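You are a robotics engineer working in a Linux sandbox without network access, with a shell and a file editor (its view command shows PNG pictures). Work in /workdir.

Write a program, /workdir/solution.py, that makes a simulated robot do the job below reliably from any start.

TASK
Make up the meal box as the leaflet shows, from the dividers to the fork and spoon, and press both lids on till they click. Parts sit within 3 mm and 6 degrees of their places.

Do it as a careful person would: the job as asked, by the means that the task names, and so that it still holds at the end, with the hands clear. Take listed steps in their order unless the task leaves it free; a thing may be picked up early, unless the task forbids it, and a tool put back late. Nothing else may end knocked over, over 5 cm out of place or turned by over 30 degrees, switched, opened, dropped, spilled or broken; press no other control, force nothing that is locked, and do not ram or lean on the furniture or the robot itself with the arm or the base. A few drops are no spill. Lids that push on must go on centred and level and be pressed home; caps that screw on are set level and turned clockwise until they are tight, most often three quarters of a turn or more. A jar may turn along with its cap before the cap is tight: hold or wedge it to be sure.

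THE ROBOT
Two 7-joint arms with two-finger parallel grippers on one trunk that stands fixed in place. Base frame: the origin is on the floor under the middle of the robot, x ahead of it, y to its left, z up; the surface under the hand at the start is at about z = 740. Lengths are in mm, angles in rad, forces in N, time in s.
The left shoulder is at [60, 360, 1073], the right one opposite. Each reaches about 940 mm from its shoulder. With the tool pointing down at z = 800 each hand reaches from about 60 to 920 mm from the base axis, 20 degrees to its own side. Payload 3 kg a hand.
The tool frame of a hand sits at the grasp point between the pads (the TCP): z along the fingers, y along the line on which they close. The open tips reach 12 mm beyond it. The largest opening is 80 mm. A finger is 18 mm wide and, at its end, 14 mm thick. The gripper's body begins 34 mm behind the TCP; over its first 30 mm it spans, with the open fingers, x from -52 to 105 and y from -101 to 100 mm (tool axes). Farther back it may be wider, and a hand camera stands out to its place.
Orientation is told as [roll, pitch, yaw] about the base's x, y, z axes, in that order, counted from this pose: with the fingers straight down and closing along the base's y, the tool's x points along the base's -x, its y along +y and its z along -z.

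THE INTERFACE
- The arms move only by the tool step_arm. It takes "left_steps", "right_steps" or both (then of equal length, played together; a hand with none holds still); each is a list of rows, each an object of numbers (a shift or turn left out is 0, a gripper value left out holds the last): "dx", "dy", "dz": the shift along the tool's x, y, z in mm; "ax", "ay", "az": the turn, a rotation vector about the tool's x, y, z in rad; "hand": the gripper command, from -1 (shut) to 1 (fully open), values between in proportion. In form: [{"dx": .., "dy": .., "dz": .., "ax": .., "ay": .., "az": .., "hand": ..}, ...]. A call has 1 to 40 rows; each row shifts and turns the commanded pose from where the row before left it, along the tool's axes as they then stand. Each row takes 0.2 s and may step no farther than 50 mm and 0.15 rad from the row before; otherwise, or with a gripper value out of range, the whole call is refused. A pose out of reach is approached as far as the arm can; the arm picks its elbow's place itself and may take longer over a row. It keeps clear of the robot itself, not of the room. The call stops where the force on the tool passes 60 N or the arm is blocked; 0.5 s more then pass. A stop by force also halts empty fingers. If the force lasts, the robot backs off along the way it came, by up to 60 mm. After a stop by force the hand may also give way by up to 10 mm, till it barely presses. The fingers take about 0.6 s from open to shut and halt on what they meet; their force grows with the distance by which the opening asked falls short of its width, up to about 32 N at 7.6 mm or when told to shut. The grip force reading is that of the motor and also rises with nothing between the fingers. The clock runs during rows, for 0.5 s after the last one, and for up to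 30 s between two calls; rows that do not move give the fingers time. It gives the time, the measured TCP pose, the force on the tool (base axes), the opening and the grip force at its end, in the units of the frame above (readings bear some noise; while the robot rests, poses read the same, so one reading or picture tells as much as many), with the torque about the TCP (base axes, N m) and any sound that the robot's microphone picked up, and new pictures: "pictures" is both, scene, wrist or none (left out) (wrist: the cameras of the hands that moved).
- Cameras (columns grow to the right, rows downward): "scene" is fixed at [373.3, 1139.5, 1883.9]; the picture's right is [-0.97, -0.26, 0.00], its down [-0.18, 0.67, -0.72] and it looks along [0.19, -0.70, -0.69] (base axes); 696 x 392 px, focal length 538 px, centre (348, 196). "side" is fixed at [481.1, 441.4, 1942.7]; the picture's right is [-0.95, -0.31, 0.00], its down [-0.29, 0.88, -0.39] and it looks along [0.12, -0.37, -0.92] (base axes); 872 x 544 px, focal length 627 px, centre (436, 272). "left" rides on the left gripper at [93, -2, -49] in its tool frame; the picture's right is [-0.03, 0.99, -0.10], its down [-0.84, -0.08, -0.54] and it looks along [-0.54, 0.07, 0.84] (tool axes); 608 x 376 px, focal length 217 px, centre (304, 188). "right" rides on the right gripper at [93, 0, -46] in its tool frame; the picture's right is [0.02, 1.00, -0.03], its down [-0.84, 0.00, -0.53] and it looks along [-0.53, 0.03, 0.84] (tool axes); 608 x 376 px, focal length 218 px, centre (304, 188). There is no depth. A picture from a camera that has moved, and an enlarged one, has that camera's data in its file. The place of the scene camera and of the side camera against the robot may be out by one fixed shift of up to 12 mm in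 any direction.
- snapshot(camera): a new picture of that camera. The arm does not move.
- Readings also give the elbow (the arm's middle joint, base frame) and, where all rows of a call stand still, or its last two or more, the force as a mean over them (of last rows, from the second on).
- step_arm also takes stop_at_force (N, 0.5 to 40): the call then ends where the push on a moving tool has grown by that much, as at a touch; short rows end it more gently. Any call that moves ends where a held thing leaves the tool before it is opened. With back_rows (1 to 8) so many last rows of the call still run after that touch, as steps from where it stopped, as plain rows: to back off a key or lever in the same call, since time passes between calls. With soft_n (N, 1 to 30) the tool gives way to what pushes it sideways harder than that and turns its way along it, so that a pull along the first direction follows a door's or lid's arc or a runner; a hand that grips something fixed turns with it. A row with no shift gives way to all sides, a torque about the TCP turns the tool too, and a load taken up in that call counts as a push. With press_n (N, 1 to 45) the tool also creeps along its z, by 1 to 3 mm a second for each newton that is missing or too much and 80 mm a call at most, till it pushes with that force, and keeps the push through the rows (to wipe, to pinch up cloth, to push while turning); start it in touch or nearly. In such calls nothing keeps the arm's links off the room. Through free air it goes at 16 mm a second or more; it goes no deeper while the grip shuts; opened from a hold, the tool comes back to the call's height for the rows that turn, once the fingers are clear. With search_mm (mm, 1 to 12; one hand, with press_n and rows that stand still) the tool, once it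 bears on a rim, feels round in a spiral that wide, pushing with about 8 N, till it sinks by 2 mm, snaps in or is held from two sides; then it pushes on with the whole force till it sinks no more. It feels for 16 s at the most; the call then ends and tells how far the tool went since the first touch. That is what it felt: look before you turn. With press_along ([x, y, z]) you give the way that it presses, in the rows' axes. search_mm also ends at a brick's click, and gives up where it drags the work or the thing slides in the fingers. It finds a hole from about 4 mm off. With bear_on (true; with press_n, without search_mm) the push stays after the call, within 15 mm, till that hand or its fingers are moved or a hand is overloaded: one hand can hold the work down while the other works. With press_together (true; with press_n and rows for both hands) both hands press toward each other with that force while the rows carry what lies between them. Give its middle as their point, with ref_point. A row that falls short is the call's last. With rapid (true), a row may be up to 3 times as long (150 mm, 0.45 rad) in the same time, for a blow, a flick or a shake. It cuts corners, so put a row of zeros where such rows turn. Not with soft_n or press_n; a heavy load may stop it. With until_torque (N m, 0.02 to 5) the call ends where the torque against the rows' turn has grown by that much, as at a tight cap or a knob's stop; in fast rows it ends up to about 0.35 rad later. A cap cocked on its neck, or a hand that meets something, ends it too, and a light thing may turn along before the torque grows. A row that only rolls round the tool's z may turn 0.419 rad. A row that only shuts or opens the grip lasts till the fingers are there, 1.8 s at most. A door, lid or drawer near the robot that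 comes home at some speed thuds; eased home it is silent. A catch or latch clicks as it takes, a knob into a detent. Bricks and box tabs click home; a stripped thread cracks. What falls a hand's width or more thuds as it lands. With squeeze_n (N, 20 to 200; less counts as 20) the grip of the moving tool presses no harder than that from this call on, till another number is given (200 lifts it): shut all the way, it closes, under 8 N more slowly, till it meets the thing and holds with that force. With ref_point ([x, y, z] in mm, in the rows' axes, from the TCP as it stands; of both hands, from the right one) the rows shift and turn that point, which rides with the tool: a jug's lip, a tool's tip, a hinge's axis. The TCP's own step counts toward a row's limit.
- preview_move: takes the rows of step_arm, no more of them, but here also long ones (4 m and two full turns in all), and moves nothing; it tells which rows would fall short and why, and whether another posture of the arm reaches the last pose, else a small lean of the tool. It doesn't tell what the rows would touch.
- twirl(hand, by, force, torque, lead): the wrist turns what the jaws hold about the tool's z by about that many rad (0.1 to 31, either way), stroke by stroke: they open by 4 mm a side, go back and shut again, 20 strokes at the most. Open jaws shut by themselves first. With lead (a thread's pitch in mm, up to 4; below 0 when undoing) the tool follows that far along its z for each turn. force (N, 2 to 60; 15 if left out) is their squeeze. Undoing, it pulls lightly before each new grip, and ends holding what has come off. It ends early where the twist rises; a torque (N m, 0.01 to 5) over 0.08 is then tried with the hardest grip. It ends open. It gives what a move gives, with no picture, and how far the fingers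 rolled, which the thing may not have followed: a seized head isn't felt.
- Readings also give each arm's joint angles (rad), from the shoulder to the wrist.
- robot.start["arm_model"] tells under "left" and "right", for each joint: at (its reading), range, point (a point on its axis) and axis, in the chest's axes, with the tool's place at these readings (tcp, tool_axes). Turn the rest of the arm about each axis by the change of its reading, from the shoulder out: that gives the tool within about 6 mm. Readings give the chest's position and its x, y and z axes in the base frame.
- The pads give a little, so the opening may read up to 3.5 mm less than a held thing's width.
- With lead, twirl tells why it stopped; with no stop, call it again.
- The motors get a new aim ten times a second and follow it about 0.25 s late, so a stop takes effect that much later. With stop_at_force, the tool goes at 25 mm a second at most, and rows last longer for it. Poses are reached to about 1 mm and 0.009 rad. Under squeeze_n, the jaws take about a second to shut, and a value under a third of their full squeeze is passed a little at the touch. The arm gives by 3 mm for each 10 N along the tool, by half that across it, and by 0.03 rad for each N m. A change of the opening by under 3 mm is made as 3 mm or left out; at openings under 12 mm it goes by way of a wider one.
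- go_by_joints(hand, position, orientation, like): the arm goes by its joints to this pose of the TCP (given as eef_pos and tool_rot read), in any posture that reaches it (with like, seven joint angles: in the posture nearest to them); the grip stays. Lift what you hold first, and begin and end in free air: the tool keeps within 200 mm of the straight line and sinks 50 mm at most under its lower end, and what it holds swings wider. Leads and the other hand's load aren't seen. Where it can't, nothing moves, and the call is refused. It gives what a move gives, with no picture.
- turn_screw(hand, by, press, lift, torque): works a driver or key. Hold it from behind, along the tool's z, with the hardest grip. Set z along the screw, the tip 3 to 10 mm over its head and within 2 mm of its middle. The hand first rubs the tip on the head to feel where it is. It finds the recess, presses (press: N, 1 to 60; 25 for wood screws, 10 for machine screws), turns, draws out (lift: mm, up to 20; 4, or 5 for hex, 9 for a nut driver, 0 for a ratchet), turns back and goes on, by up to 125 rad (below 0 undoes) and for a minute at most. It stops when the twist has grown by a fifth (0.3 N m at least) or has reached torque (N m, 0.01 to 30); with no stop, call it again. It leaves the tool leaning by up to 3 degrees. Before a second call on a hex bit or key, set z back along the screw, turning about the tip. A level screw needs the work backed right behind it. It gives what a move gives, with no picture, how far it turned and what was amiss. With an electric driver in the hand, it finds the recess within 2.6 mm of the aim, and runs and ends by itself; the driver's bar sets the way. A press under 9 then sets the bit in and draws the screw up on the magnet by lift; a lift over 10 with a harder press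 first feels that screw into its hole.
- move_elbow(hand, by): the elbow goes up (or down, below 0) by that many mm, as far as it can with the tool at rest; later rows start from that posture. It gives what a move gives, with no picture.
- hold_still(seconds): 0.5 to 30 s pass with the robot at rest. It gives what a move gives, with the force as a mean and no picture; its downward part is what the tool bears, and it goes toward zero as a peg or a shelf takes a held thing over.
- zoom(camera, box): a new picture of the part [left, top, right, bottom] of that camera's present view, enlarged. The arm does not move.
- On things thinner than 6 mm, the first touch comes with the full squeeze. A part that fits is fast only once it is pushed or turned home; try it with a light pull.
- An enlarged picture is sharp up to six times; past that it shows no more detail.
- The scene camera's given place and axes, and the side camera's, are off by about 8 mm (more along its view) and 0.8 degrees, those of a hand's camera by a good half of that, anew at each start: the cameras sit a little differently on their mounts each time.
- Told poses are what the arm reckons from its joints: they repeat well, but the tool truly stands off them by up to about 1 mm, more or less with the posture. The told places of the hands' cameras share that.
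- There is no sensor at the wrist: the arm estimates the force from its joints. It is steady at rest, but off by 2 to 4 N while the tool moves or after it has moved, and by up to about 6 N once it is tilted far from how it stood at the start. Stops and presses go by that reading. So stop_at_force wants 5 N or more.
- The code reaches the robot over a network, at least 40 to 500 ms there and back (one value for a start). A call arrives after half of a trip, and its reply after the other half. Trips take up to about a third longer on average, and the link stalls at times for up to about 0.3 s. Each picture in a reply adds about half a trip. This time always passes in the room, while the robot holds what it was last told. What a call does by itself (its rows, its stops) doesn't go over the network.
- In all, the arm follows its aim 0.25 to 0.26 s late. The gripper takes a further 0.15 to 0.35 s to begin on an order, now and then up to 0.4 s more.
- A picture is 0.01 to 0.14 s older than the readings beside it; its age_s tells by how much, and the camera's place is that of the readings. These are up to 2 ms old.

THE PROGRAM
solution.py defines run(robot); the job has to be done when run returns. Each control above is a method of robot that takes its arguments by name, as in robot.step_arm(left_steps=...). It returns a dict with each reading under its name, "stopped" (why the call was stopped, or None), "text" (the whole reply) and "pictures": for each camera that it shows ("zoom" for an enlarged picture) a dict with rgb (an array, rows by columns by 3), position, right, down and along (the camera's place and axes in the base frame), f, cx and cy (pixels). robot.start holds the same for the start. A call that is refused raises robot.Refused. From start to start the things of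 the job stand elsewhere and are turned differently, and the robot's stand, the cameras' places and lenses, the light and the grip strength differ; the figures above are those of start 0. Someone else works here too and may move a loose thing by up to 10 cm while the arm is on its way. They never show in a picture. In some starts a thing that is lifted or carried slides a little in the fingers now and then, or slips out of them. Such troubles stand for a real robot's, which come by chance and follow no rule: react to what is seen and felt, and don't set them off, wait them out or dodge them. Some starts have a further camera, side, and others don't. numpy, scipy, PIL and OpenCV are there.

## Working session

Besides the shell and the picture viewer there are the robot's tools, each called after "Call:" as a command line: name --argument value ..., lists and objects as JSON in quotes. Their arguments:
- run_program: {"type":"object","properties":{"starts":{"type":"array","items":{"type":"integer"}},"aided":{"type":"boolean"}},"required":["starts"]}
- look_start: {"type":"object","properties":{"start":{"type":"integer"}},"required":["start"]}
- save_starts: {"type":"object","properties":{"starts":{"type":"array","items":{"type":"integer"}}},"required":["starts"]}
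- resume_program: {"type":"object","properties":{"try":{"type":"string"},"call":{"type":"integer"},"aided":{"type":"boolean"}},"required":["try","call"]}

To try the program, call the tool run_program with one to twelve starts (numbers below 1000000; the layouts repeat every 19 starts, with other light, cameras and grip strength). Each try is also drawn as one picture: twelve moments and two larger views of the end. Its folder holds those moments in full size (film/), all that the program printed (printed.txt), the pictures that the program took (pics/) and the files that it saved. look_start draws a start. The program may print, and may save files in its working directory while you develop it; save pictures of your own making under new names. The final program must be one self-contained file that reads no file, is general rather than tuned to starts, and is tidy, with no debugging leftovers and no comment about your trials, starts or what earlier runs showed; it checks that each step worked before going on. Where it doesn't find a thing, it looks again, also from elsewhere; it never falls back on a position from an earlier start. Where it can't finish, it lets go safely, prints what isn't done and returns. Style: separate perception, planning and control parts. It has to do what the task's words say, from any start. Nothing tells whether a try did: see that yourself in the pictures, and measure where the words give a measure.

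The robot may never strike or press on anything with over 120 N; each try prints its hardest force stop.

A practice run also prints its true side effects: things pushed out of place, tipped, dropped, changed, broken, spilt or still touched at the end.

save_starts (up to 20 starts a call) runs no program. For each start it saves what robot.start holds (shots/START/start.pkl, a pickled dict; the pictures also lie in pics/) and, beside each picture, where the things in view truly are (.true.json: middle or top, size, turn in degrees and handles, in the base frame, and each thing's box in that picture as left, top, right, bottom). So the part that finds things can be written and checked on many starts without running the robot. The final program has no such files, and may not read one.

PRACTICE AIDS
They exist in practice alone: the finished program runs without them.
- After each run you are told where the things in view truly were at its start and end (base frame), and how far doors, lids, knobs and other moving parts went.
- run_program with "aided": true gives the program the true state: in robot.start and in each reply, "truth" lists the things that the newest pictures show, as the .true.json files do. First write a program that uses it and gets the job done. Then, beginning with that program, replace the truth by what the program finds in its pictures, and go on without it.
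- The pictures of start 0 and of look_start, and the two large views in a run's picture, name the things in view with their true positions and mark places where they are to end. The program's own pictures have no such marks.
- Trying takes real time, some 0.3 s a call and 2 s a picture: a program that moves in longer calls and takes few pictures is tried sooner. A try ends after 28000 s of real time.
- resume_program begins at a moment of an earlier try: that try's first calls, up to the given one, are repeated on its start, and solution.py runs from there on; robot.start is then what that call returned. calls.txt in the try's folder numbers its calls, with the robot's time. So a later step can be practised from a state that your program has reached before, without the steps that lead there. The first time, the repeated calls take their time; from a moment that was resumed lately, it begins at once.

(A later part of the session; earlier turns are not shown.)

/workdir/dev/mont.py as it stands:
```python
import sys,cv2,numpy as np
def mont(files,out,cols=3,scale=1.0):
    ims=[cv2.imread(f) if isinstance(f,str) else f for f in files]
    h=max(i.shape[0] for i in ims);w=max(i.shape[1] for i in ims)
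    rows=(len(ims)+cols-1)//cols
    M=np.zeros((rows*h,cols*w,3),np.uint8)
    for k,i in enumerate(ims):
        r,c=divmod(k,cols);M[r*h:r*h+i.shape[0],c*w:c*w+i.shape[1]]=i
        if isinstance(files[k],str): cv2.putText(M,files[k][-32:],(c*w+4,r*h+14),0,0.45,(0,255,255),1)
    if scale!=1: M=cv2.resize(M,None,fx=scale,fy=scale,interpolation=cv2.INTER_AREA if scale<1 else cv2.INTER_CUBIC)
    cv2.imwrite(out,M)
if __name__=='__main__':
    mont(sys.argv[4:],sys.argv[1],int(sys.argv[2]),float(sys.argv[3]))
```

```bash
cd /workdir && cat src/40_control.py
```

```text
# ======================================================================================
# Control: moving the arms, gripping, feeling and taking pictures
# ======================================================================================

class Mishap(Exception):
    """A step went wrong in a way that another attempt may mend."""


class Arm:
    def __init__(self, name, start):
        self.name = name
        chest = np.array(start["chest position"]) + start["arm_model"][name]["point"][0] @ np.array(start["chest axes"])
        self.reach = Reach(chest, 1 if name == "left" else -1)
        self.read(start)
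        self.aim, self.easy_joints = self.tool, self.joints
        self.mount = Mount(inv(self.tool) @ camera_pose(start["pictures"][name]))
        self.load = self.held_gap = None

    def read(self, reply):
        turned = turn(Rotation.from_euler("xyz", reply[f"{self.name}_tool_rot"]).as_rotvec())
        self.tool = shift(*reply[f"{self.name}_eef_pos"]) @ turned @ TOOL_DOWN
        self.gap = reply[f"{self.name}_finger_gap"]
        self.joints = list(reply[f"{self.name}_joint angles"])
        self.force = np.array(reply[f"{self.name}_wrist_force"])

    def hold(self, thing, pose, width):
        """Notes that a thing of this width is held, at this pose in the tool frame."""
        thing.pose, thing.holder = pose, self.name
        self.load, self.held_gap = thing, min(self.gap, width)

    def unload(self):
        """Notes that the load is no longer held, and returns it."""
        thing, self.load = self.load, None
        thing.pose, thing.holder = self.tool @ thing.pose, None
        return thing

    @property
    def lag(self):
        """How far the tool is from its aim; a turn counts by what it does 100 mm out."""
        error = difference(self.aim, self.tool)
        return max(norm(error[:3]), 100 * norm(error[3:]))

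    @property
    def rest(self):
        return tool_pose(*(self.reach.shoulder + (400, 90 * self.reach.side, -90)))


def camera_pose(picture):
    axes = np.stack([picture["right"], picture["down"], picture["along"]], axis=1)
    return shift(*picture["position"]) @ turn(Rotation.from_matrix(axes).as_rotvec())


class Driver:
    """Turns tool poses into calls of the robot and keeps track of both arms."""
    ROWS = 40
    GIVE = 0.3          # mm for each newton along the tool
    HARDEST_PUSH = 45.0

    def __init__(self, robot):
        self.robot = robot
        self.arms = {name: Arm(name, robot.start) for name in ("left", "right")}
        self.clicks = 0

    def call(self, name, **arguments):
        """Calls one of the robot's controls and listens for a lid's click."""
        try:
            reply = getattr(self.robot, name)(**arguments)
        except self.robot.Refused as refusal:
            for arm in self.arms.values():
                arm.aim = arm.tool
            raise Mishap(f"the robot refused a call ({refusal})") from refusal
        self.clicks += any(word in str(reply.get("heard")) for word in ("snap", "click"))
        return reply

    def other(self, arm):
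        return next(other for other in self.arms.values() if other is not arm)

    def play(self, paths, gap=None, still=0, **options):
        """Moves each arm through its poses, together. Returns why the robot stopped early, or None."""
        count = max(map(len, paths.values())) + still
        grip = {} if gap is None else {"hand": float(np.clip(gap / 40 - 1, -1, 1))}
        rows = {}
        for arm, path in paths.items():
            poses = [arm.aim] + list(path)
            poses += poses[-1:] * (count - len(path))
            rows[f"{arm.name}_steps"] = [dict(zip(("dx", "dy", "dz", "ax", "ay", "az"), difference(a, b).tolist()), **grip)
                                         for a, b in zip(poses, poses[1:])]
            arm.aim = poses[-1]
        for first in range(0, count, self.ROWS):
            reply = self.call("step_arm", **{key: value[first:first + self.ROWS] for key, value in rows.items()}, **options)
            if reply["stopped"]:
                break
        for arm in self.arms.values():
            arm.read(reply)
            if arm in paths and reply["stopped"]:
                arm.aim = arm.tool
        for arm in self.arms.values():
            self.check_load(arm, arm in paths and "left the tool" in str(reply["stopped"]))
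        return reply["stopped"]

    def move(self, routes, stride=45.0, gap=None, still=0):
        """Moves arms through free air along their routes."""
        paths = {}
        for arm, route in routes.items():
            stops = [arm.aim] + list(route)
            paths[arm] = [pose for a, b in zip(stops, stops[1:]) if not np.allclose(a, b)
                          for pose in arm.reach.line(a, b, stride)] or route
        stopped = self.play(paths, gap, still)
        if not stopped and any(arm.lag > 5 for arm in routes):
            stopped = self.play({arm: [] for arm in routes}, still=3)
        short = [arm for arm in routes if stopped or arm.lag > 5]
        for arm in short:
            arm.aim = arm.tool
        if short:
            raise Mishap(f"the {short[0].name} arm did not get through ({stopped or 'it fell short'})")

    def untwist(self, arm):
        """Takes an arm at its rest back to an easy posture, if its upper arm has wound round."""
        if abs(arm.joints[2]) > 1.0 and not arm.load:
            arm.read(self.call("go_by_joints", hand=arm.name, position=arm.rest[:3, 3].tolist(), orientation=[0, 0, 0],
                               like=arm.easy_joints))
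            arm.aim = arm.rest
            if arm.lag > 2:
                arm.aim = arm.tool

    def settle(self, arm, pose, stride=15.0):
        """Goes straight to a pose and, once at rest, takes out any error that remains."""
        self.move({arm: [pose]}, stride, still=3)
        if arm.lag > 1.1:
            self.play({arm: [pose @ nudge(0.7 * difference(arm.tool, pose))]}, still=2)
            arm.aim = pose

    def feel(self, arm, pose, stride=2.5, force=8.0):
        """Creeps from where the tool truly is to a pose unless it meets something; returns how much of the way is left."""
        start, change = arm.aim, difference(arm.tool, pose)
        way, origin = (pose - arm.tool)[:3, 3], arm.tool[:3, 3]
        count = int(np.ceil(max(norm(way) / stride, norm(change[3:]) / 0.05, 1)))
        path = [start @ nudge(change * (k + 1) / count) for k in range(count)]
        stopped = self.play({arm: path}, still=1, stop_at_force=force)
        share = (arm.tool[:3, 3] - origin) @ way / max(way @ way, 1e-6)
        if stopped:
            arm.aim = start @ nudge(change * np.clip(share, 0, 1))
        return norm(way) * (1 - share)

    def press(self, arm, force, seconds=2.0):
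        """Bears straight down with this force and lifts off; what the robot's own push lacks is added by going deeper."""
        start, own = arm.aim, min(force, self.HARDEST_PUSH)
        self.play({arm: []}, still=int(seconds * 5), press_n=own, press_along=(-start[2, :3]).tolist())
        arm.aim = at_height(start, arm.tool[2, 3] - self.GIVE * max(arm.force[2], 0))
        if force > own:
            deeper = raised(arm.aim, -self.GIVE * np.clip(force - arm.force[2], 0, force))
            self.play({arm: arm.reach.line(arm.aim, deeper, 0.8)}, still=3)
        self.play({arm: arm.reach.line(arm.aim, raised(start, 15), 10)}, still=3)
        arm.aim = arm.tool

    def set_gap(self, arm, gap, force=200):
        """Opens the fingers to a gap, or with gap 0 shuts them with at most this force."""
        self.play({arm: []}, gap, still=4, squeeze_n=force)

    @staticmethod
    def check_load(arm, felt_going):
        if arm.load and (felt_going or arm.gap < arm.held_gap - min(4.0, 0.6 * arm.held_gap)):
            thing = arm.unload()
            thing.lost = True
            raise Mishap(f"the {thing.kind.name} slipped out of the fingers")

    def view(self, arm, picture):
        tools = {name: other.tool for name, other in self.arms.items()}
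        return View(picture["rgb"], picture["f"], np.array([picture["cx"], picture["cy"]]) - 0.5, arm.name, arm.mount,
                    {**tools, arm.name: camera_pose(picture) @ inv(arm.mount.told)},
                    {name: other.gap for name, other in self.arms.items()})

    def look(self, arm, points=None, margin=15.0):
        """A picture from the arm's camera: all of it, or enlarged to these points and a margin round them."""
        whole = self.robot.start["pictures"][arm.name]
        size = np.array(whole["rgb"].shape[1::-1])
        local = np.zeros((0, 3)) if points is None else apply(inv(arm.tool @ arm.mount.pose), points)
        local = local[local[:, 2] > 10]
        if len(local):
            pixels = (whole["cx"], whole["cy"]) + whole["f"] * local[:, :2] / local[:, 2:]
            spare = whole["f"] * margin / local[:, 2:]
            low, high = np.clip((pixels - spare).min(0), 0, size), np.clip((pixels + spare).max(0), 0, size)
            half = size / 2 * max(((high - low) / size).max(), 1 / 6)
            if half[0] < 0.45 * size[0]:
                middle = np.clip((low + high) / 2, half, size - half)
                box = np.clip(np.r_[middle - half, middle + half], 0, np.tile(size, 2)).tolist()
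                return self.view(arm, self.call("zoom", camera=arm.name, box=box)["pictures"]["zoom"])
        return self.view(arm, self.call("snapshot", camera=arm.name)["pictures"][arm.name])
```

```bash
cd /workdir && cat src/10_shapes.py && cat dev/lib.py dev/trace.py
```

```text
# ======================================================================================
# Shapes: the parts at their nominal size (origin at the middle of the foot) and the hand
# ======================================================================================

def oblong(a, b, r, z):
    """Corners of a level rectangle with half-sides a and b, rounded with radius r."""
    angle = (np.arange(4)[:, None] + np.linspace(0, 1, 4)).ravel() * np.pi / 2
    centres = np.repeat([(1, 1), (-1, 1), (-1, -1), (1, -1)], 4, axis=0) * [a - r, b - r]
    return np.c_[centres + r * np.c_[np.cos(angle), np.sin(angle)], np.full(16, z)]


def circle(r, z, y=0.0, count=32):
    angle = np.arange(count) * 2 * np.pi / count
    return np.c_[r * np.cos(angle), y + r * np.sin(angle), np.full(count, z)]


def border(a, b, z, count=6):
    """Points spread over the sides of a level rectangle."""
    t = np.linspace(-0.8, 0.8, count)
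    return np.vstack([grid(a * t, (-b, b), [z]), grid((-a, a), b * t, [z])])


def loft(x, half_width, middle, half_height, y=0.0):
    """Convex pieces of a bar along x with oval sections."""
    oval = circle(1, 0, count=8)[:, [2, 0, 1]]
    sections = [oval * [0, w, h] + [a, b, c] for a, b, c, w, h in np.broadcast(x, y, middle, half_width, half_height)]
    return [np.vstack(pair) for pair in zip(sections, sections[1:])]


class Body:
    """A rigid shape made of convex pieces, each given by its corners."""

    def __init__(self, pieces, spacing=4.0):
        self.pieces = pieces
        hulls = [ConvexHull(piece) for piece in pieces]
        planes = [np.unique(hull.equations.round(3), axis=0) for hull in hulls]
        self.planes = np.vstack(planes)
        self.first_planes = np.cumsum([0] + [len(p) for p in planes[:-1]])
        self.corners = np.vstack(pieces)
        self.low, self.high = self.corners.min(0), self.corners.max(0)
        self.skin = np.vstack([self._spread(hull, spacing) for hull in hulls])

    @staticmethod
    def _spread(hull, spacing):
        points = [hull.points]
        for a, b, c in hull.points[hull.simplices]:
            t = grid(*(np.linspace(0, 1, int(length / spacing * 1.5) + 2)
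                       for length in (max(norm(b - a), norm(c - a)), norm(c - b))))
            points.append(a + t[:, :1] * (b - a + t[:, 1:] * (c - b)))
        points = np.vstack(points)
        return points[np.unique(np.floor(points / spacing), axis=0, return_index=True)[1]]

    def _heights(self, points):
        return points @ self.planes[:, :3].T + self.planes[:, 3]

    def distance(self, points, limit):
        """How near the points come to the shape (below 0: inside it), up to a limit."""
        near = points[((points > self.low - limit) & (points < self.high + limit)).all(1)]
        if not len(near):
            return limit
        return min(limit, np.maximum.reduceat(self._heights(near), self.first_planes, axis=1).min())

    def hides(self, eye, points, margin):
        """Which of the sight lines from the eye to the points pass through the shape."""
        a, b = self._heights(eye) - margin, self._heights(points) - margin
        crossing = a / np.where(a == b, 1e-9, a - b)
        enter = np.where(a > 0, np.where(b < 0, crossing, 2.0), 0.0)
        leave = np.where((a <= 0) & (b > 0), crossing, 1.0)
        return (np.maximum.reduceat(enter, self.first_planes, axis=1)
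                < np.minimum.reduceat(leave, self.first_planes, axis=1)).any(1)


@dataclass(eq=False)
class Outline:
    """Convex pieces whose joint silhouette (or only their overlap) stands out by a tone."""
    tone: str
    pieces: list
    overlap: bool = False


@dataclass(eq=False)
class Pattern:
    """Points of a thing that show a colour and points round them that do not, for a first search."""
    colour: str
    grain: float
    on: np.ndarray
    off: np.ndarray


@dataclass(eq=False)
class Kind:
    name: str
    body: Body
    outlines: list
    pattern: Pattern = None
    folds: int = 1                      # how many times it looks the same in one turn about z; 0 if round
    faces: tuple = (np.eye(4),)         # the ways in which it can lie on a level surface
    scales: bool = True                 # whether it shares the size factor of the set
    opaque: Body = None                 # what blocks the view, if not the whole body


FLOOR = 4.2
WALL = 3.0
BOX_X, BOX_Y, BOX_Z = 98.0, 90.0, 30.0
RING_Y = 36.0
DIVIDER_Z, RIB_X = 24.7, 29.5
TUB_X, TUB_Y, TUB_Z = 28.8, 46.6, 43.7
POT_R, POT_Z = 22.15, 33.85
CAP_R, CAP_Z = 25.6, 12.5
HANDLE_Y, HANDLE_Z = 6.72, 57.8
NECK_Y, NECK_Z = 3.8, 10.0
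BOARD_Z = 9.5


def box_kind():
    arc = np.linspace(0, np.pi / 2, 4)
    rings = [(1.5 * (1 - np.cos(t)), BOX_Z - 1.5 * (1 - np.sin(t))) for t in arc]
    rings += [(0.77 + 2.5 * (1 - np.cos(t)), 2.5 * (1 - np.sin(t))) for t in arc]
    shell = np.vstack([oblong(BOX_X - inset, BOX_Y - inset, 5.8 - inset, z) for inset, z in rings])
    pieces = [grid((-BOX_X, BOX_X), (-BOX_Y, BOX_Y), (0, FLOOR))]
    for side in (-1, 1):
        pieces += [grid((side * BOX_X, side * (BOX_X - WALL)), (-BOX_Y, BOX_Y), (0, BOX_Z)),
                   grid((-BOX_X, BOX_X), (side * BOX_Y, side * (BOX_Y - WALL)), (0, BOX_Z))]
    outlines = [Outline("dark", [shell]), Outline("light", [circle(24.7, 9.3, RING_Y)]),
                Outline("dark", [circle(21.25, 9.3, RING_Y)])]
    on = np.vstack([border(80, 76, 18), border(60, 66, 18)])
    return Kind("box", Body(pieces, 8), outlines, Pattern("dark", 6, on, border(118, 114, 18)))


def divider_kind(name, half_length, ribs):
    pieces = [np.vstack([grid((-half_length, half_length), (-1.4, 1.4), (2.5, DIVIDER_Z)),
                         grid((2.2 - half_length, half_length - 2.2), (-1.4, 1.4), [0])])]
    pieces += [grid((x + 2 * side, x + 5 * side), (-5.46, 5.46), (0, 23.7)) for x in ribs for side in (-1, 1)]
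    along = np.linspace(4 - half_length, half_length - 4, 11)
    ends = np.outer((-1, 1), half_length + np.array([6, 10, 14])).ravel()
    off = np.vstack([grid(along, (-12, 12), [12]), grid(along, [0], (-8, 33)), grid(ends, [0], (6, 12, 18))])
    flat = shift(z=5.46 if ribs else 1.4) @ turn(X * np.pi / 2)
    return Kind(name, Body(pieces), [Outline("red", pieces)], Pattern("red", 2.5, grid(along, [0], (5, 12, 20)), off),
                folds=2, faces=(np.eye(4), flat))


def tub_kind(name, tone, colour):
    rim = oblong(TUB_X, TUB_Y, 11.5, TUB_Z)
    outlines = [Outline(tone, [rim]), Outline("shade", [oblong(27.15, 44.05, 10.75, TUB_Z)])]
    on = np.vstack([border(22, 39, 42), border(10, 25, 42, 4)])
    return Kind(name, Body([np.vstack([rim, oblong(26.3, 42.9, 10, 0)])]), outlines,
                Pattern(colour, 3, on, border(39, 57, 42)), folds=2)


def pot_kind():
    shell = np.vstack([circle(POT_R, POT_Z), circle(19.6, 1.7), circle(18, 0)])
    sauce = Outline("dark", [circle(21.0, POT_Z), circle(21.05, POT_Z - 3.3)], overlap=True)
    on = np.vstack([circle(15, 31, count=12), circle(7, 31, count=6)])
    return Kind("sauce pot", Body([shell]), [sauce, Outline("any", [shell])],
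                Pattern("sauce", 3, on, circle(26, 33, count=16)), folds=0)


def cap_kind():
    shell = np.vstack([circle(CAP_R, 0), circle(CAP_R, CAP_Z - 1.5), circle(CAP_R - 1.5, CAP_Z)])
    on = np.vstack([circle(21, 9, count=12), circle(10, 9, count=6)])
    return Kind("pot lid", Body([shell]), [Outline("orange", [shell])],
                Pattern("orange", 3, on, circle(32, 9, count=16)), folds=0)


def cutlery_kind(name, pieces, on, off):
    over = shift(z=12) @ turn(X * np.pi)
    mirrored = [np.vstack([points, np.multiply(points, (1, -1, 1))]) for points in (on, off)]
    return Kind(name, Body(pieces), [Outline("green", pieces)], Pattern("green", 2.5, *mirrored),
                faces=(np.eye(4), over))


def fork_kind():
    pieces = loft((-82, -78, -68, -45, -20, 2, 18, 25, 35, 43, 50),
                  (2.6, 6.4, 7, 6.2, 4.6, 3.6, 3.8, 6.7, 11.6, 12.6, 12.7),
                  (2, 2.1, 2.2, 4.6, 8, 10.1, 8.4, 5.6, 3.3, 2, 1.3),
                  (1.2, 1.8, 1.9, 1.9, 1.9, 2, 1.9, 1.6, 1.2, 1, 1))
    tines = [loft((49, 66, 82), (2.2, 2, 0.7), (1.3, 3.1, 9.1), (1, 1, 0.6), side * np.array([10.2, 9.4, 8.9]))
             for side in (-1, 1)]
    pieces += [np.vstack(pair) for pair in zip(*tines)]
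    on = [(-76, 2, 2), (-60, 2, 3), (-45, 1, 5), (-25, 0, 8), (-5, 0, 10), (15, 0, 9), (30, 3, 4), (38, 7, 3),
          (46, 8, 2), (46, 2, 2), (58, 3, 2), (68, 3, 4)]
    off = [(-89, 0, 2), (-70, 12, 2), (-55, 12, 4), (-40, 11, 5), (-15, 10, 8), (10, 9, 9), (22, 12, 7), (42, 17, 2),
           (52, 17, 2), (62, 16, 3), (89, 4, 9)]
    return cutlery_kind("fork", pieces, on, off)


def spoon_kind():
    pieces = loft((-78.3, -74, -64, -42, -18, 4, 20, 26), (2.6, 6.5, 7, 6.2, 4.7, 3.7, 3.85, 6),
                  (2.2, 2.1, 2.6, 4.95, 8.3, 10.1, 9.4, 7.7), (1.2, 1.8, 1.9, 1.9, 1.9, 2, 1.9, 1.6))
    rim = loft((26, 32, 41, 51, 62, 71, 76, 78.3), (6, 12.1, 16.15, 17.4, 15.4, 11.45, 7.1, 2.2), 8.3, 0.7)
    belly = [circle(1, z, count=12) * (a, b, 1) + (51, 0, 0) for a, b, z in ((19, 12.5, 3.6), (8, 5, 0.4))]
    on = [(-73, 2, 2), (-60, 2, 3), (-45, 1, 5), (-25, 0, 8), (-5, 0, 10), (15, 0, 9), (33, 6, 7), (42, 13, 8),
          (51, 14, 8), (60, 12, 8), (70, 6, 8), (60, 0, 6)]
    off = [(-85, 0, 2), (-70, 12, 2), (-55, 12, 4), (-40, 11, 5), (-15, 10, 8), (10, 9, 9), (20, 11, 9), (42, 22, 8),
           (60, 21, 8), (76, 14, 8), (84, 3, 9)]
    return cutlery_kind("spoon", pieces + [np.vstack(rim + belly)], on, off)


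def lid_kind():
    handle = np.vstack([oblong(34.7 - inset, HANDLE_Y - inset, 2.5 - inset, z)
                        for inset, z in ((0, 37.2), (0, HANDLE_Z - 2.4), (2.3, HANDLE_Z))])
    cover = grid((-101.5, 101.5), (-93.5, 93.5), (0, 36))
    along = np.linspace(-29, 29, 7)
    off = np.vstack([grid(along, (-18, 18), [50]), grid((-45, 45), (-6, 0, 6), [50]), border(60, 40, 50, 3)])
    return Kind("box lid", Body([cover, handle], 6), [Outline("dark", [handle])],
                Pattern("dark", 3, grid(along, (-3, 3), (42, 53)), off), folds=2, opaque=Body([handle]))


def leaflet_kind():
    def face(x, z):
        points = grid(x, [0], z)
        return points + np.outer(points[:, 2] * 0.577 - 96.5, Y)

    wedge = np.vstack([face((-210, 210), (0, 265)), grid((-210, 210), [96.5], [0])])
    on = np.vstack([face((-120, -100, -80, 80, 100, 120), (30, 55)), face((-170, -130, -70, -30, 50), [105]),
                    face((-150, -50, 50), [193])])
    off = face((-190, -165, -35, -10, 10, 35, 165, 190), (20, 50))
    return Kind("leaflet", Body([wedge], 40), [], Pattern("print", 8, on, off), scales=False)


BOX, POT, CAP, FORK, SPOON, LID = box_kind(), pot_kind(), cap_kind(), fork_kind(), spoon_kind(), lid_kind()
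LONG = divider_kind("long divider", 94.45, (-RIB_X, RIB_X))
SHORT = divider_kind("short divider", 50.4, ())
RICE = tub_kind("rice tub", "white", "rice")
STEW = tub_kind("stew tub", "yellow", "stew")
LEAFLET = leaflet_kind()

# The hand in its tool frame; a finger has its own frame, with the pad's face at y = 0.
TIP, FINGER_X, FINGER_Y, WRIST = 12.45, 9.0, 13.8, 207.0
PAD = np.vstack([oblong(8.76, 12.0, 4.3, y)[:, [0, 2, 1]] for y in (0, 9.44)]) + (0, 0, TIP - 12.0)
PAD[:, 2] = np.maximum(PAD[:, 2], -5.0)
FINGER = Kind("finger", Body([grid((-9, 9), (0, 14.2), (-5, TIP)),
                              np.vstack([grid((-9, 9), (0, 14.2), [-5]), grid((-10.5, 10.5), (2, 25), (-23, -36))])], 2.5),
              [Outline("dark", [PAD])], scales=False)
PALM = Kind("hand", Body([np.vstack([grid((-14, 14), (-94, 94), [-33]), grid((-22, 22), (-102, 102), [-42]),
                                     grid((-32, 32), (-102, 102), [-95])]),
                          grid((-53, -25), (-16, 16), (-44, -95)), grid((80, 114), (-25, 25), (-39, -95)),
                          grid((20, 90), (-22, 22), (-62, -100)),
                          np.vstack([circle(48, z, count=12) for z in (-95, -260)])], 7), [], scales=False)
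"""loads src/*.py into this namespace, plus helpers for the old datasets"""
import glob,sys,pickle,time,json,os
os.environ['OMP_NUM_THREADS']='1'
for _f in sorted(glob.glob('/workdir/src/*.py')): exec(compile(open(_f).read(),_f,'exec'))
sys.path.insert(0,'/workdir/dev')
from mont import mont
np.set_printoptions(precision=2,suppress=True,linewidth=170)
cv2.setNumThreads(1)
NAMES={'meal box':BOX,'long divider':LONG,'short divider':SHORT,'short divider2':SHORT,'rice tub':RICE,'stew tub':STEW,'sauce pot':POT,'sauce pot lid':CAP,'takeaway fork':FORK,'takeaway spoon':SPOON,'meal box lid':LID,'meal box leaflet':LEAFLET}
DIRS=sorted(glob.glob('/workdir/runs/00[56]_*'),key=lambda s:int(s.split('start')[1]))
def campose(c):
    T=shift(*c['position']); U,_,V=np.linalg.svd(np.stack([c['right'],c['down'],c['along']],1)); T[:3,:3]=U@V; return T
def tpose(t): return shift(*t['centre'])@turn(Z*np.radians(t['yaw']))@shift(z=-t['size'][2]/2)
def old(d,cal=True):
    L=pickle.load(open(d+'/log.pkl','rb')); mounts={}; x=pickle.load(open('/workdir/dev/ba1.pkl','rb')); key='../runs/'+d.split('/')[-1]
    for h in('left','right'):
        Ms=[inv(l['tcp'])@campose(l['pic']) for l in L if l['hand']==h]
        mounts[h]=Mount(Ms[0]@nudge(np.median([difference(Ms[0],M) for M in Ms],0)))
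        if cal: mounts[h].error=x[key,h].copy()
    vs=[]
    for l in L:
        c=l['pic']; tools={k:v[0] for k,v in l['tcps'].items()}; tools[l['hand']]=campose(c)@inv(mounts[l['hand']].told)
        v=View(c['rgb'],c['f'],np.array([c['cx'],c['cy']])-.5,l['hand'],mounts[l['hand']],tools,{k:v[1] for k,v in l['tcps'].items()}); v.tag=l['tag']; v.truth=l['truth']; vs.append(v)
    return vs,mounts,truths(vs[:8]),x[key,'s'][0]
def truths(vs):
    th={}
    for v in vs:
        for t in v.truth:
            k=t['name']
            if k=='short divider' and k in th and norm(np.subtract(th[k]['centre'],t['centre']))>10: k+='2'
            th[k]=t
    return th
def draw(v,things,others=(),k=1,g=.7):
    im=(255*(v.rgb[...,::-1]/255.)**g).astype(np.uint8); im=cv2.resize(im,None,fx=k,fy=k,interpolation=cv2.INTER_CUBIC)
    for t in things:
        m=match(v,t,others,.7)
        for a,h in zip(v.pixels(m.points),m.hits): cv2.circle(im,tuple(np.round(((a+.5)*k-.5)*16).astype(int)),14,(0,255,255) if h else (255,0,255),-1,cv2.LINE_AA,4)
    return im[::-1,::-1].copy()
KINDS={k.name:k for k in NAMES.values()}
def mkworld(things,bare,boards):
    w=World(740); w.things=[Thing(KINDS[t[0]],*t[1:]) for t in things]; w.box=w.things[0]; w.table=w.box.pose[2,3]; w.scale=w.box.scale; w.top=bare; w.boards=boards; return w
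def oldworlds():
    r={**pickle.load(open('/workdir/dev/id0.pkl','rb')),**pickle.load(open('/workdir/dev/id1.pkl','rb'))}
    return {int(d.split('start')[1]):mkworld(r[d][0],*r[d][2:]) for d in DIRS if d in r}
def topview(w,extra=(),label=''):
    im=np.zeros(w.top.shape+(3,),np.uint8); im[w.top>0]=170; im[w.boards>0]=(60,110,150)
    for t,c in [(t,(0,0,255)) for t in w.things if not t.holder]+[(t,(255,0,0)) for t in extra]:
        for p in t.kind.body.pieces: cv2.polylines(im,[cv2.convexHull(np.c_[w.cells(apply(t.frame(),p))[::-1]].astype(np.int32))],True,c)
    im=im[::-1,::-1].copy(); cv2.putText(im,str(label),(5,20),0,.7,(0,255,255),2); return im
class Trace:
    def __init__(s,d):
        if not d.startswith('/'): d='/workdir/runs/'+d
        s.d=d; s.__dict__.update(pickle.load(open(d+'/trace.pkl','rb'))); s.mounts={h:Mount(m) for h,m in s.told.items()}
        s.files=dict(zip(sorted(s.views),sorted([f for f in glob.glob(d+'/pics/*.png') if '/000_' not in f],key=lambda f:int(os.path.basename(f).split('_')[0]))))
        for h,m in s.ev[-1]['mounts'].items(): s.mounts[h].error=m
    def view(s,n):
        f,c,h,tools,gaps,truth=s.views[n]; v=View(cv2.imread(s.files[n])[...,::-1].copy(),f,c,h,s.mounts[h],tools,gaps); v.n=n; v.truth=truth; return v
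    def event(s,i,when='before'):
        e=s.ev[i]; w=mkworld(e[when],s.top,s.boards) if e[when] else World(740)
        dec={'thing':lambda k:w.things[k],'view':s.view,'views':lambda l:[s.view(n) for n in l],'kind':KINDS.get,'raw':lambda x:x}
        return w,[dec[k](x) for k,x in e['args']]
    def pics(s,i,when='after'):
        w,a=s.event(i,when); vs=[v for x in a for v in (x if isinstance(x,list) else [x]) if isinstance(v,View)]
        ts=[t for t in a if isinstance(t,Thing)] or w.things
        return [draw(v,ts,w.things) for v in vs]
# ---- dev only ----
import re, pickle, sys, time, traceback
np.set_printoptions(precision=1, suppress=True, linewidth=200)
LAST = []; EV = []; VIEWS = []; JOB = []
class Spy:
    def __init__(s, r): s._r = r; s.n = 0; s.start = r.start; s.Refused = r.Refused; s.last = r.start; s.truth = None
    def __getattr__(s, name):
        def call(**k):
            s.n += 1
            r = getattr(s._r, name)(**k)
            if 'truth' in r and r['truth']: s.truth = r['truth']
            if 't' in r and 'left_eef_pos' in r: s.last = r
            if name == 'step_arm':
                h = 'left' if 'left_steps' in k else 'right'
                opt = {a: b for a, b in k.items() if not a.endswith('_steps') and a != 'press_along'}
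                extra = {a: b for a, b in r.items() if a not in s.start and a != 'truth' and 'mean' not in a and 'joints allow' not in a and 'as much as was asked' not in str(b)}
                if opt or r['stopped'] or extra:
                    print(f"   #{s.n} {h[0]}", *[f"{a[:5]}{b:.0f}" for a, b in opt.items()], f"z{r[h+'_eef_pos'][2]} F{np.array(r[h+'_wrist_force']).round().astype(int)} g{r[h+'_finger_gap']}", 'touch' if 'as much as was asked' in str(r['stopped']) else (r['stopped'] or ''), extra or '')
            return r
        return call
def state(w): return [(t.kind.name, t.pose.copy(), t.scale, t.holder) for t in w.things]
def short(a):
    if isinstance(a, Thing): return f"{a.kind.name}{a.middle if not a.holder else '(held)'}"
    if isinstance(a, Arm): return a.name
    if isinstance(a, Pick): return f"pick {a.hand} {a.grip.tool[:3,3]} z{a.grip.tool[:3,2].round(2).tolist()} open {a.opening} cost {a.cost:.1f}"
    if isinstance(a, (bool, np.bool_, str)): return str(a)
    if isinstance(a, float): return f"{a:.2f}"
    if isinstance(a, list) and a and isinstance(a[0], Thing): return str([short(t) for t in a])
    return ''
QS = []
_fit = fit
def fit(leeways, views, *a, **k):
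    r = _fit(leeways, views, *a, **k)
    QS.append(' '.join(t.kind.name[:5] + ':' + ','.join(f"{100*h/max(n,1):.0f}/{n:.0f}" for h, n in v) for t, v in r.items()))
    return r
_view = Driver.view
def view(self, arm, pic):
    v = _view(self, arm, pic); v.n = self.robot.n; v.truth = self.robot.truth; VIEWS.append(v); return v
Driver.view = view
def spy_world(name):
    f = getattr(World, name)
    def g(w, *a, **k):
        before = state(w); QS.clear(); t0 = time.process_time()
        enc = [('thing', w.things.index(x)) if isinstance(x, Thing) else ('view', x.n) if isinstance(x, View) else ('views', [v.n for v in x]) if isinstance(x, list) and x and isinstance(x[0], View) else ('kind', x.name) if isinstance(x, Kind) else ('raw', x if isinstance(x, (tuple, np.ndarray, float, int)) else None) for x in a]
        r = f(w, *a, **k)
        EV.append(dict(name=name, args=enc, before=before, after=state(w), mounts={h: m.mount.error.copy() for h, m in JOB[0].arms.items()}))
        ch = ' '.join(f"d{difference(before[i][1], w.things[i].pose) * [1,1,1,57,57,57]}" for kk, i in enc if kk == 'thing')
        print(f"  E{len(EV)-1} {name}", *filter(None, map(short, a)), '->', short(r), ch, '|', ' '.join(QS) if name == 'missing' else (QS[-1] if QS and name.startswith(('measure', 'match')) else ''))
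        return r
    setattr(World, name, g)
for _n in [n for n in vars(World) if n.startswith(('find', 'measure', 'calib', 'refind', 'missing', 'identify', 'match_up'))]: spy_world(_n)
def spy_job(name):
    f = getattr(Job, name)
    def g(j, *a, **k):
        if name not in ('misfit', 'lower'): print(f"#{j.driver.robot.n} {name}", *filter(None, map(short, a)))
        r = f(j, *a, **k)
        if name == 'lower': print('   lowered to', round(r, 1), difference(a[1], a[0].tool) * [1,1,1,57,57,57])
        if name == 'misfit' and norm(r[0]) < 30 and LAST != [str(r)]: LAST[:] = [str(r)]; print('MISFIT', a[0].kind.name, r[0], r[1] * 57.3)
        return r
    setattr(Job, name, g)
_pt = plan_transfer
def plan_transfer(*a):
    r = _pt(*a); print('  ', short(r)); return r
for _n in ('search', 'misfit', 'take', 'put', 'lower', 'press_on', 'push', 'hand_over', 'set_down', 'check_contents'):
    if hasattr(Job, _n): spy_job(_n)
_ut = Driver.untwist
def ut(d, arm):
    j = arm.joints; _ut(d, arm); print('   JOINTS', arm.name, np.array(j), np.array(arm.joints) if arm.joints is not j else '')
Driver.untwist = ut
_init = Job.__init__
def init(j, robot): _init(j, robot); JOB.append(j)
Job.__init__ = init
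_run = run
def run(robot):
    spy = Spy(robot)
    try: _run(spy)
    except Exception: print(traceback.format_exc()[-1500:])
    j = JOB[0]
    print('END t', spy.last['t'], 'calls', spy.n, 'views', len(VIEWS), 'cpu', round(time.process_time()))
    pickle.dump(dict(ev=EV, views={v.n: (v.focal, v.centre, v.hand, v.tools, v.gaps, v.truth) for v in VIEWS}, told={h: a.mount.told for h, a in j.arms.items()}, top=j.world.top, boards=j.world.boards, final=state(j.world)), open('trace.pkl', 'wb'))
    LOGF.close(); _print('\n'.join(KEY))
_print = print; LOGF = open('trace.txt', 'w'); KEY = []
def print(*a):
    s = ' '.join(map(str, a)); s = s[:4] + re.sub(r'(?<=[ \[]) +', '', s[4:]); _print(s, file=LOGF, flush=True)
    if s.startswith(('While', 'Trying', 'Not done', 'END', 'Traceback')) and s[-200:].replace('Trying again: ', '') not in KEY: KEY.append(s[-200:].replace('Trying again: ', ''))
```

```bash
cd /workdir && cat dev/redo.py dev/show.py dev/raw.py dev/ed.py; sed -n 1,99p src/00_geometry.py
```

```text
"""redo.py RUN:EVENT... or RUNGLOB:name[:kind] - repeats perception events with the present code"""
from lib import *
import lib
ims=[]; Q=[]; _f=lib.fit
def f2(l,v,*a,**k):
    r=_f(l,v,*a,**k); Q.append(' '.join(t.kind.name[:5]+':'+','.join(f"{100*h/max(n,1):.0f}/{n:.0f}" for h,n in x) for t,x in r.items())); return r
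lib.fit=f2
for a in sys.argv[1:]:
  d,*es=a.split(':')
  for dd in sorted(glob.glob('/workdir/runs/'+d.replace('_','_start'))):
    t=Trace(dd); ids=map(int,es) if es[0].isdigit() else [i for i,e in enumerate(t.ev) if e['name']==es[0] and (len(es)<2 or es[1] in (e['before'][e['args'][0][1]][0] if e['args'][0][0]=='thing' else e['args'][0][1]))]
    for i in ids:
        w,x=t.event(i); e=t.ev[i]; r=getattr(w,e['name'])(*x); w2,x2=t.event(i,'after')
        print(dd[-9:],i,e['name'],r if not isinstance(r,(list,Thing)) else '',*[f"{p.kind.name} vs run {(np.r_[p.middle-q.middle,difference(q.pose,p.pose)[3:]*57]).round(1).tolist()}" for p,q in zip(x,x2) if isinstance(p,Thing)],Q[-1])
        if es[0].isdigit(): ims+=[draw(v,[p for p in x if isinstance(p,Thing)],w.things) for y in x for v in (y if isinstance(y,list) else [y]) if isinstance(v,View)]
if ims: mont(ims,'/workdir/view/a.png',4 if len(ims)>6 else 2 if len(ims)<5 else 3,0.75)
from lib import *
ims=[]
for a in sys.argv[2:]:
    d,*es=a.split(':'); t=Trace(d.replace('_','_start'))
    for e in es: ims+=t.pics(int(e))
mont(ims,'/workdir/view/a.png',4 if len(ims)>6 else 2 if len(ims)<5 else 3,float(sys.argv[1]))
from lib import *
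ims=[]
for a in sys.argv[3:]:
    d,*es=a.split(':'); t=Trace(d.replace('_','_start'))
    for e in es:
        if e[0]=='f': ims+=glob.glob(f'{t.d}/film/{int(e[1:]):02d}_*')
        elif e[0]=='E': ims+=[draw(v,[]) for x in t.event(int(e[1:]))[1] for v in (x if isinstance(x,list) else [x]) if isinstance(v,View)]
        else: ims.append(draw(t.view(int(e)),[]))
mont(ims,'/workdir/view/a.png',int(sys.argv[1]),float(sys.argv[2]))
"""tiny patch helper: ed(file)(old,new)"""
import glob
class ed:
    def __init__(s,n): s.p=(glob.glob(f'/workdir/src/*{n}*.py') or glob.glob(f'/workdir/dev/{n}.py'))[0]
    def __call__(s,a,b):
        t=open(s.p).read(); assert t.count(a)==1,(t.count(a),a); open(s.p,'w').write(t.replace(a,b)); return s
    def between(s,a,b,new):
        t=open(s.p).read(); assert t.count(a)==1,(t.count(a),a); i=t.index(a); j=t.index(b,i+1) if b else len(t); open(s.p,'w').write(t[:i]+new+t[j:]); return s
"""Makes up the meal box of the leaflet with a two-armed robot.

Parts of this file: geometry, shapes, perception, planning, control and the job itself.
Lengths are in mm, angles in rad, forces in N; poses are 4 x 4 matrices in the base frame.
"""
import collections
import functools
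import itertools
from dataclasses import dataclass, field, replace

import cv2
import numpy as np
from scipy.spatial import ConvexHull
from scipy.spatial.distance import cdist
from scipy.spatial.transform import Rotation


# ======================================================================================
# Geometry
# ======================================================================================

X, Y, Z = np.eye(3)
TOOL_DOWN = np.diag([-1.0, 1.0, -1.0, 1.0])
norm = np.linalg.norm
inv = np.linalg.inv


def shift(x=0.0, y=0.0, z=0.0):
    pose = np.eye(4)
    pose[:3, 3] = x, y, z
    return pose


def turn(vector):
    pose = np.eye(4)
    pose[:3, :3] = cv2.Rodrigues(np.asarray(vector, float))[0]
    return pose


def rotvec(pose):
    return Rotation.from_matrix(pose[:3, :3]).as_rotvec()


def nudge(step):
    """The pose change for a shift (first three numbers) and a rotation vector (last three)."""
    return shift(*step[:3]) @ turn(step[3:6])


def difference(a, b):
    """Shift and rotation vector from pose a to pose b, in a's axes."""
    change = inv(a) @ b
    return np.r_[change[:3, 3], rotvec(change)]


def apply(pose, points):
    return np.asarray(points, float) @ pose[:3, :3].T + pose[:3, 3]


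def raised(pose, height):
    return shift(z=height) @ pose


def at_height(pose, z):
    return raised(pose, z - pose[2, 3])


def wrap(angle):
    return (angle + np.pi) % (2 * np.pi) - np.pi


def bearing(vector):
    return float(np.arctan2(vector[1], vector[0]))


def swing(a, b):
    """Rotation vector of the shortest turn that takes the unit vector a to b."""
    axis = np.cross(a, b)
    return axis / max(norm(axis), 1e-12) * np.arctan2(norm(axis), np.dot(a, b))


def tilt(pose):
    return float(np.arccos(np.clip(pose[2, 2], -1, 1)))


def grid(*axes):
    return np.stack(np.meshgrid(*axes, indexing="ij"), -1).reshape(-1, len(axes)).astype(float)


def about(point, change):
    """The same pose change, with its turn made about the given point."""
    return shift(*point) @ change @ shift(*-np.asarray(point, float))


def levelled(pose):
    return shift(*pose[:3, 3]) @ turn(Z * bearing(pose[:3, 0]))


def ramp(value, low, high):
    return np.clip((value - low) / (high - low), 0, 1)
```

```bash
cd /workdir && grep -n "sauce pot\|Trying" runs/014_start11/trace.txt | head -20; awk '/take sauce pot/{c++} c>=1' runs/014_start11/trace.txt | head -40 | cut -c1-190; ls runs/014_start11; tail -c 1500 runs/014_start11/printed.txt
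```

```text
12:  E9 identify -> sauce pot[770.8 240.5 757.1] | 
126:  E47 measure sauce pot[770.9 240.9 755.6] -> True d[0.2 0.3 -1.5 -0.5 -0.5 1. ] | sauce:98/279,94/280
127:#205 take sauce pot[770.9 240.9 755.6]
129:  E48 missing sauce pot[770.9 240.9 755.6] -> d[0. 0. 0. -0. -0. -0.] | sauce:86/109 pot l:0/0
133:Trying again: the fingers did not close on the sauce pot.
134:  E49 measure sauce pot[771.2 241.7 754.2] -> True d[0.2 2.8 -1.2 7.1 0.5 -1.7] | sauce:49/266,73/274
135:#216 take sauce pot[771.2 241.7 754.2]
137:  E50 missing sauce pot[771.2 241.7 754.2] -> d[0. -0. 0. 0. 0. 0.] | sauce:56/110 pot l:0/0
141:Trying again: the fingers did not close on the sauce pot.
142:  E51 measure sauce pot[771.3 241.8 753.5] -> True d[0.6 -3.2 -0.4 -11. -1.6 0.4] | sauce:57/272,55/285
143:#228 take sauce pot[771.3 241.8 753.5]
145:  E52 missing sauce pot[771.3 241.8 753.5] -> d[-0. 0. 0. 0. -0. 0.] | sauce:50/110 pot l:0/0
149:Trying again: the fingers did not close on the sauce pot.
150:  E53 measure sauce pot[771.5 241.8 752.7] -> True d[0.3 3.3 -0.5 11.3 0.1 -3.5] | sauce:59/277,50/283
151:#239 take sauce pot[771.5 241.8 752.7]
153:  E54 missing sauce pot[771.5 241.8 752.7] -> d[0. 0. 0. -0. -0. -0.] | sauce:39/110 pot l:0/0
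157:Trying again: the fingers did not close on the sauce pot.
158:  E55 measure sauce pot[771.3 242.8 753.2] -> True d[-0.2 1.8 0.5 2.7 -0.2 -0.7] | sauce:41/276,65/277
159:#250 take sauce pot[771.3 242.8 753.2]
161:  E56 missing sauce pot[771.3 242.8 753.2] -> d[0. 0. 0. -0. -0. 0.] | sauce:38/108 pot l:100/13
#205 take sauce pot[770.9 240.9 755.6]
   pick left [0. 0. 27.8] z[0.0, 0.0, -1.0] open 55 cost 0.0
  E48 missing sauce pot[770.9 240.9 755.6] -> d[0. 0. 0. -0. -0. -0.] | sauce:86/109 pot l:0/0
   #209 l stop_8 z767.5 F[1 -2 1] g54.7 
   #210 l squee20 z767.8 F[0 -2 4] g35.0 {'heard': 'crack'}
   #211 l squee200 z766.7 F[1 -2 1] g54.3 
Trying again: the fingers did not close on the sauce pot.
  E49 measure sauce pot[771.2 241.7 754.2] -> True d[0.2 2.8 -1.2 7.1 0.5 -1.7] | sauce:49/266,73/274
#216 take sauce pot[771.2 241.7 754.2]
   pick left [0. 0. 27.8] z[0.0, 0.0, -1.0] open 55 cost 0.0
  E50 missing sauce pot[771.2 241.7 754.2] -> d[0. -0. 0. 0. 0. 0.] | sauce:56/110 pot l:0/0
   #221 l stop_8 z765.9 F[1 0 0] g55.1 
   #222 l squee20 z766.0 F[2 0 1] g34.2 
   #223 l squee200 z766.0 F[2 -1 0] g54.7 
Trying again: the fingers did not close on the sauce pot.
  E51 measure sauce pot[771.3 241.8 753.5] -> True d[0.6 -3.2 -0.4 -11. -1.6 0.4] | sauce:57/272,55/285
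#228 take sauce pot[771.3 241.8 753.5]
   pick left [0. 0. 27.8] z[0.0, 0.0, -1.0] open 55 cost 0.0
  E52 missing sauce pot[771.3 241.8 753.5] -> d[-0. 0. 0. 0. -0. 0.] | sauce:50/110 pot l:0/0
   #232 l stop_8 z764.4 F[1 -1 1] g54.7 
   #233 l squee20 z765.1 F[2 0 0] g32.7 
   #234 l squee200 z765.1 F[2 -1 0] g54.3 
Trying again: the fingers did not close on the sauce pot.
  E53 measure sauce pot[771.5 241.8 752.7] -> True d[0.3 3.3 -0.5 11.3 0.1 -3.5] | sauce:59/277,50/283
#239 take sauce pot[771.5 241.8 752.7]
   pick left [0. 0. 27.8] z[0.0, 0.0, -1.0] open 55 cost 0.0
  E54 missing sauce pot[771.5 241.8 752.7] -> d[0. 0. 0. -0. -0. -0.] | sauce:39/110 pot l:0/0
   #243 l stop_8 z764.5 F[1 0 1] g55.1 
   #244 l squee20 z765.0 F[2 0 2] g32.3 
   #245 l squee200 z765.0 F[2 -1 1] g55.1 
Trying again: the fingers did not close on the sauce pot.
  E55 measure sauce pot[771.3 242.8 753.2] -> True d[-0.2 1.8 0.5 2.7 -0.2 -0.7] | sauce:41/276,65/277
#250 take sauce pot[771.3 242.8 753.2]
   pick left [0. 0. 27.8] z[0.0, 0.0, -1.0] open 55 cost 0.0
  E56 missing sauce pot[771.3 242.8 753.2] -> d[0. 0. 0. -0. -0. 0.] | sauce:38/108 pot l:100/13
   #255 l stop_8 z763.9 F[1 0 1] g55.1 
   #256 l squee20 z764.3 F[1 0 2] g33.1 
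   #257 l squee200 z764.3 F[1 0 1] g54.7 
Trying again: the fingers did not close on the sauce pot.
  E57 measure sauce pot[770.8 243. 752.6] -> True d[-0.7 1.5 -0.6 4.8 0.7 -0.6] | sauce:40/274,49/278
calls.txt
film
film.png
pics
printed.txt
recal.pkl
solution.py
trace.pkl
trace.txt
the fingers did not close on the sauce pot.
the sauce pot is not where it was.
Not done: sauce pot, pot lid, fork, spoon, box lid; repeated attempts did not succeed.
END t 747.5 calls 382 views 132 cpu 56
```

```bash
cd /workdir && for k in "sauce pot" "rice tub" "pot lid"; do echo "== $k"; for d in runs/01[234]_*; do echo -n "$(basename $d): "; grep -A5 "take $k\[" $d/trace.txt | grep -E "pick|squee" | head -2 | sed -E 's/.*pick (left|right) (\[[^]]*\]).*open ([0-9]+).*/\2 open \3/; s/.*(g[0-9.]+.*)/\1/' | tr '\n' ' '; echo; done; done; grep -l crack runs/*/trace.txt; grep -n "^ *210\b" runs/014_start11/calls.txt | cut -c1-600
```

```text
== sauce pot
012_start0: [0. 0. 28.4] open 56 g42.9  
012_start2: [0. 0. 29.1] open 58 g44.8  
012_start4: [0. 0. 27.2] open 53 g38.8  
013_start1: [0. 0. 28.1] open 55 g41.2  
013_start3: [0. 0. 28.4] open 56 [0. 0. 28.4] open 56 
013_start4: [0. 0. 27.2] open 53 g39.9  
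013_start5: 
013_start6: [0. 0. 29.3] open 59 g43.2  
013_start7: [0. 0. 27.5] open 54 g37.4  
014_start10: [0. 0. 29.1] open 58 g44.8  
014_start11: [0. 0. 27.8] open 55 g35.0 {'heard': 'crack'} 
014_start12: [0. 0. 28.1] open 55 g41.0  
014_start13: 
014_start14: [0. 0. 27.7] open 54 g38.7  
014_start15: [0. 0. 28.7] open 57 [0. 0. 28.7] open 57 
014_start16: 
014_start17: 
014_start18: [0. 0. 27.4] open 53 g37.7  
014_start5: [0. 0. 28.7] open 57 g42.8  
014_start8: [0. 0. 29.6] open 60 [0. 0. 29.6] open 60 
014_start9: [0. 0. 28.7] open 57 g42.4  
== rice tub
012_start0: [0. 0. 42.8] open 69 g57.1  
012_start2: [0. 0. 44.1] open 72 g59.2  
012_start4: [0. 0. 40.6] open 65 g52.8  
013_start1: [0. 0. 42.4] open 68 g56.1  
013_start3: [0. 0. 42.8] open 69 g57.0  
013_start4: [0. 0. 40.6] open 65 g52.8  
013_start5: 
013_start6: [0. 0. 44.5] open 73 g60.0  
013_start7: [0. 0. 41.2] open 66 g53.4  
014_start10: [0. 0. 44.3] open 72 g59.6  
014_start11: [0. 0. 41.8] open 67 g54.7  
014_start12: [0. 0. 42.3] open 68 g55.8  
014_start13: 
014_start14: [0. 0. 41.6] open 67 g54.7  
014_start15: [0. 0. 43.3] open 70 g58.1  
014_start16: [0. 0. 44.8] open 73 g60.6  
014_start17: 
014_start18: [0. 0. 41.] open 66 g53.3  
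014_start5: [0. 0. 43.3] open 70 g58.1  
014_start8: [0. 0. 45.2] open 74 g61.6  
014_start9: [0. 0. 43.4] open 70 g58.0  
== pot lid
012_start0: [0. 0. 15.4] open 63 g49.9  
012_start2: [0. 0. 15.6] open 65 g51.6  
012_start4: [0. 0. 15.2] open 59 g46.4  
013_start1: [0. 0. 15.4] open 62 g49.0  
013_start3: [0. 0. 15.4] open 63 g49.8  
013_start4: [0. 0. 15.2] open 59 g46.4  
013_start5: 
013_start6: [0. 0. 15.6] open 66 g52.7  
013_start7: [0. 0. 15.3] open 60 g46.8  
014_start10: [0. 0. 15.6] open 65 g52.2  
014_start11: 
014_start12: [0. 0. 16.1] open 62 g49.0  
014_start13: 
014_start14: [0. 0. 15.3] open 61 g47.8  
014_start15: [0. 0. 15.5] open 64 g50.8  
014_start16: 
014_start17: 
014_start18: [0. 0. 15.3] open 60 g46.6  
014_start5: [0. 0. 15.5] open 64 [0. 0. 15.5] open 64 
014_start8: [0. 0. 15.7] open 67 g53.8  
014_start9: [0. 0. 15.5] open 64 g51.2  
runs/014_start11/trace.txt
210:210 431.5 s step_arm
```

```bash
cd /workdir/dev && python3 raw.py 2 1 014_11:E47:E49
```

```text
(no output)
```

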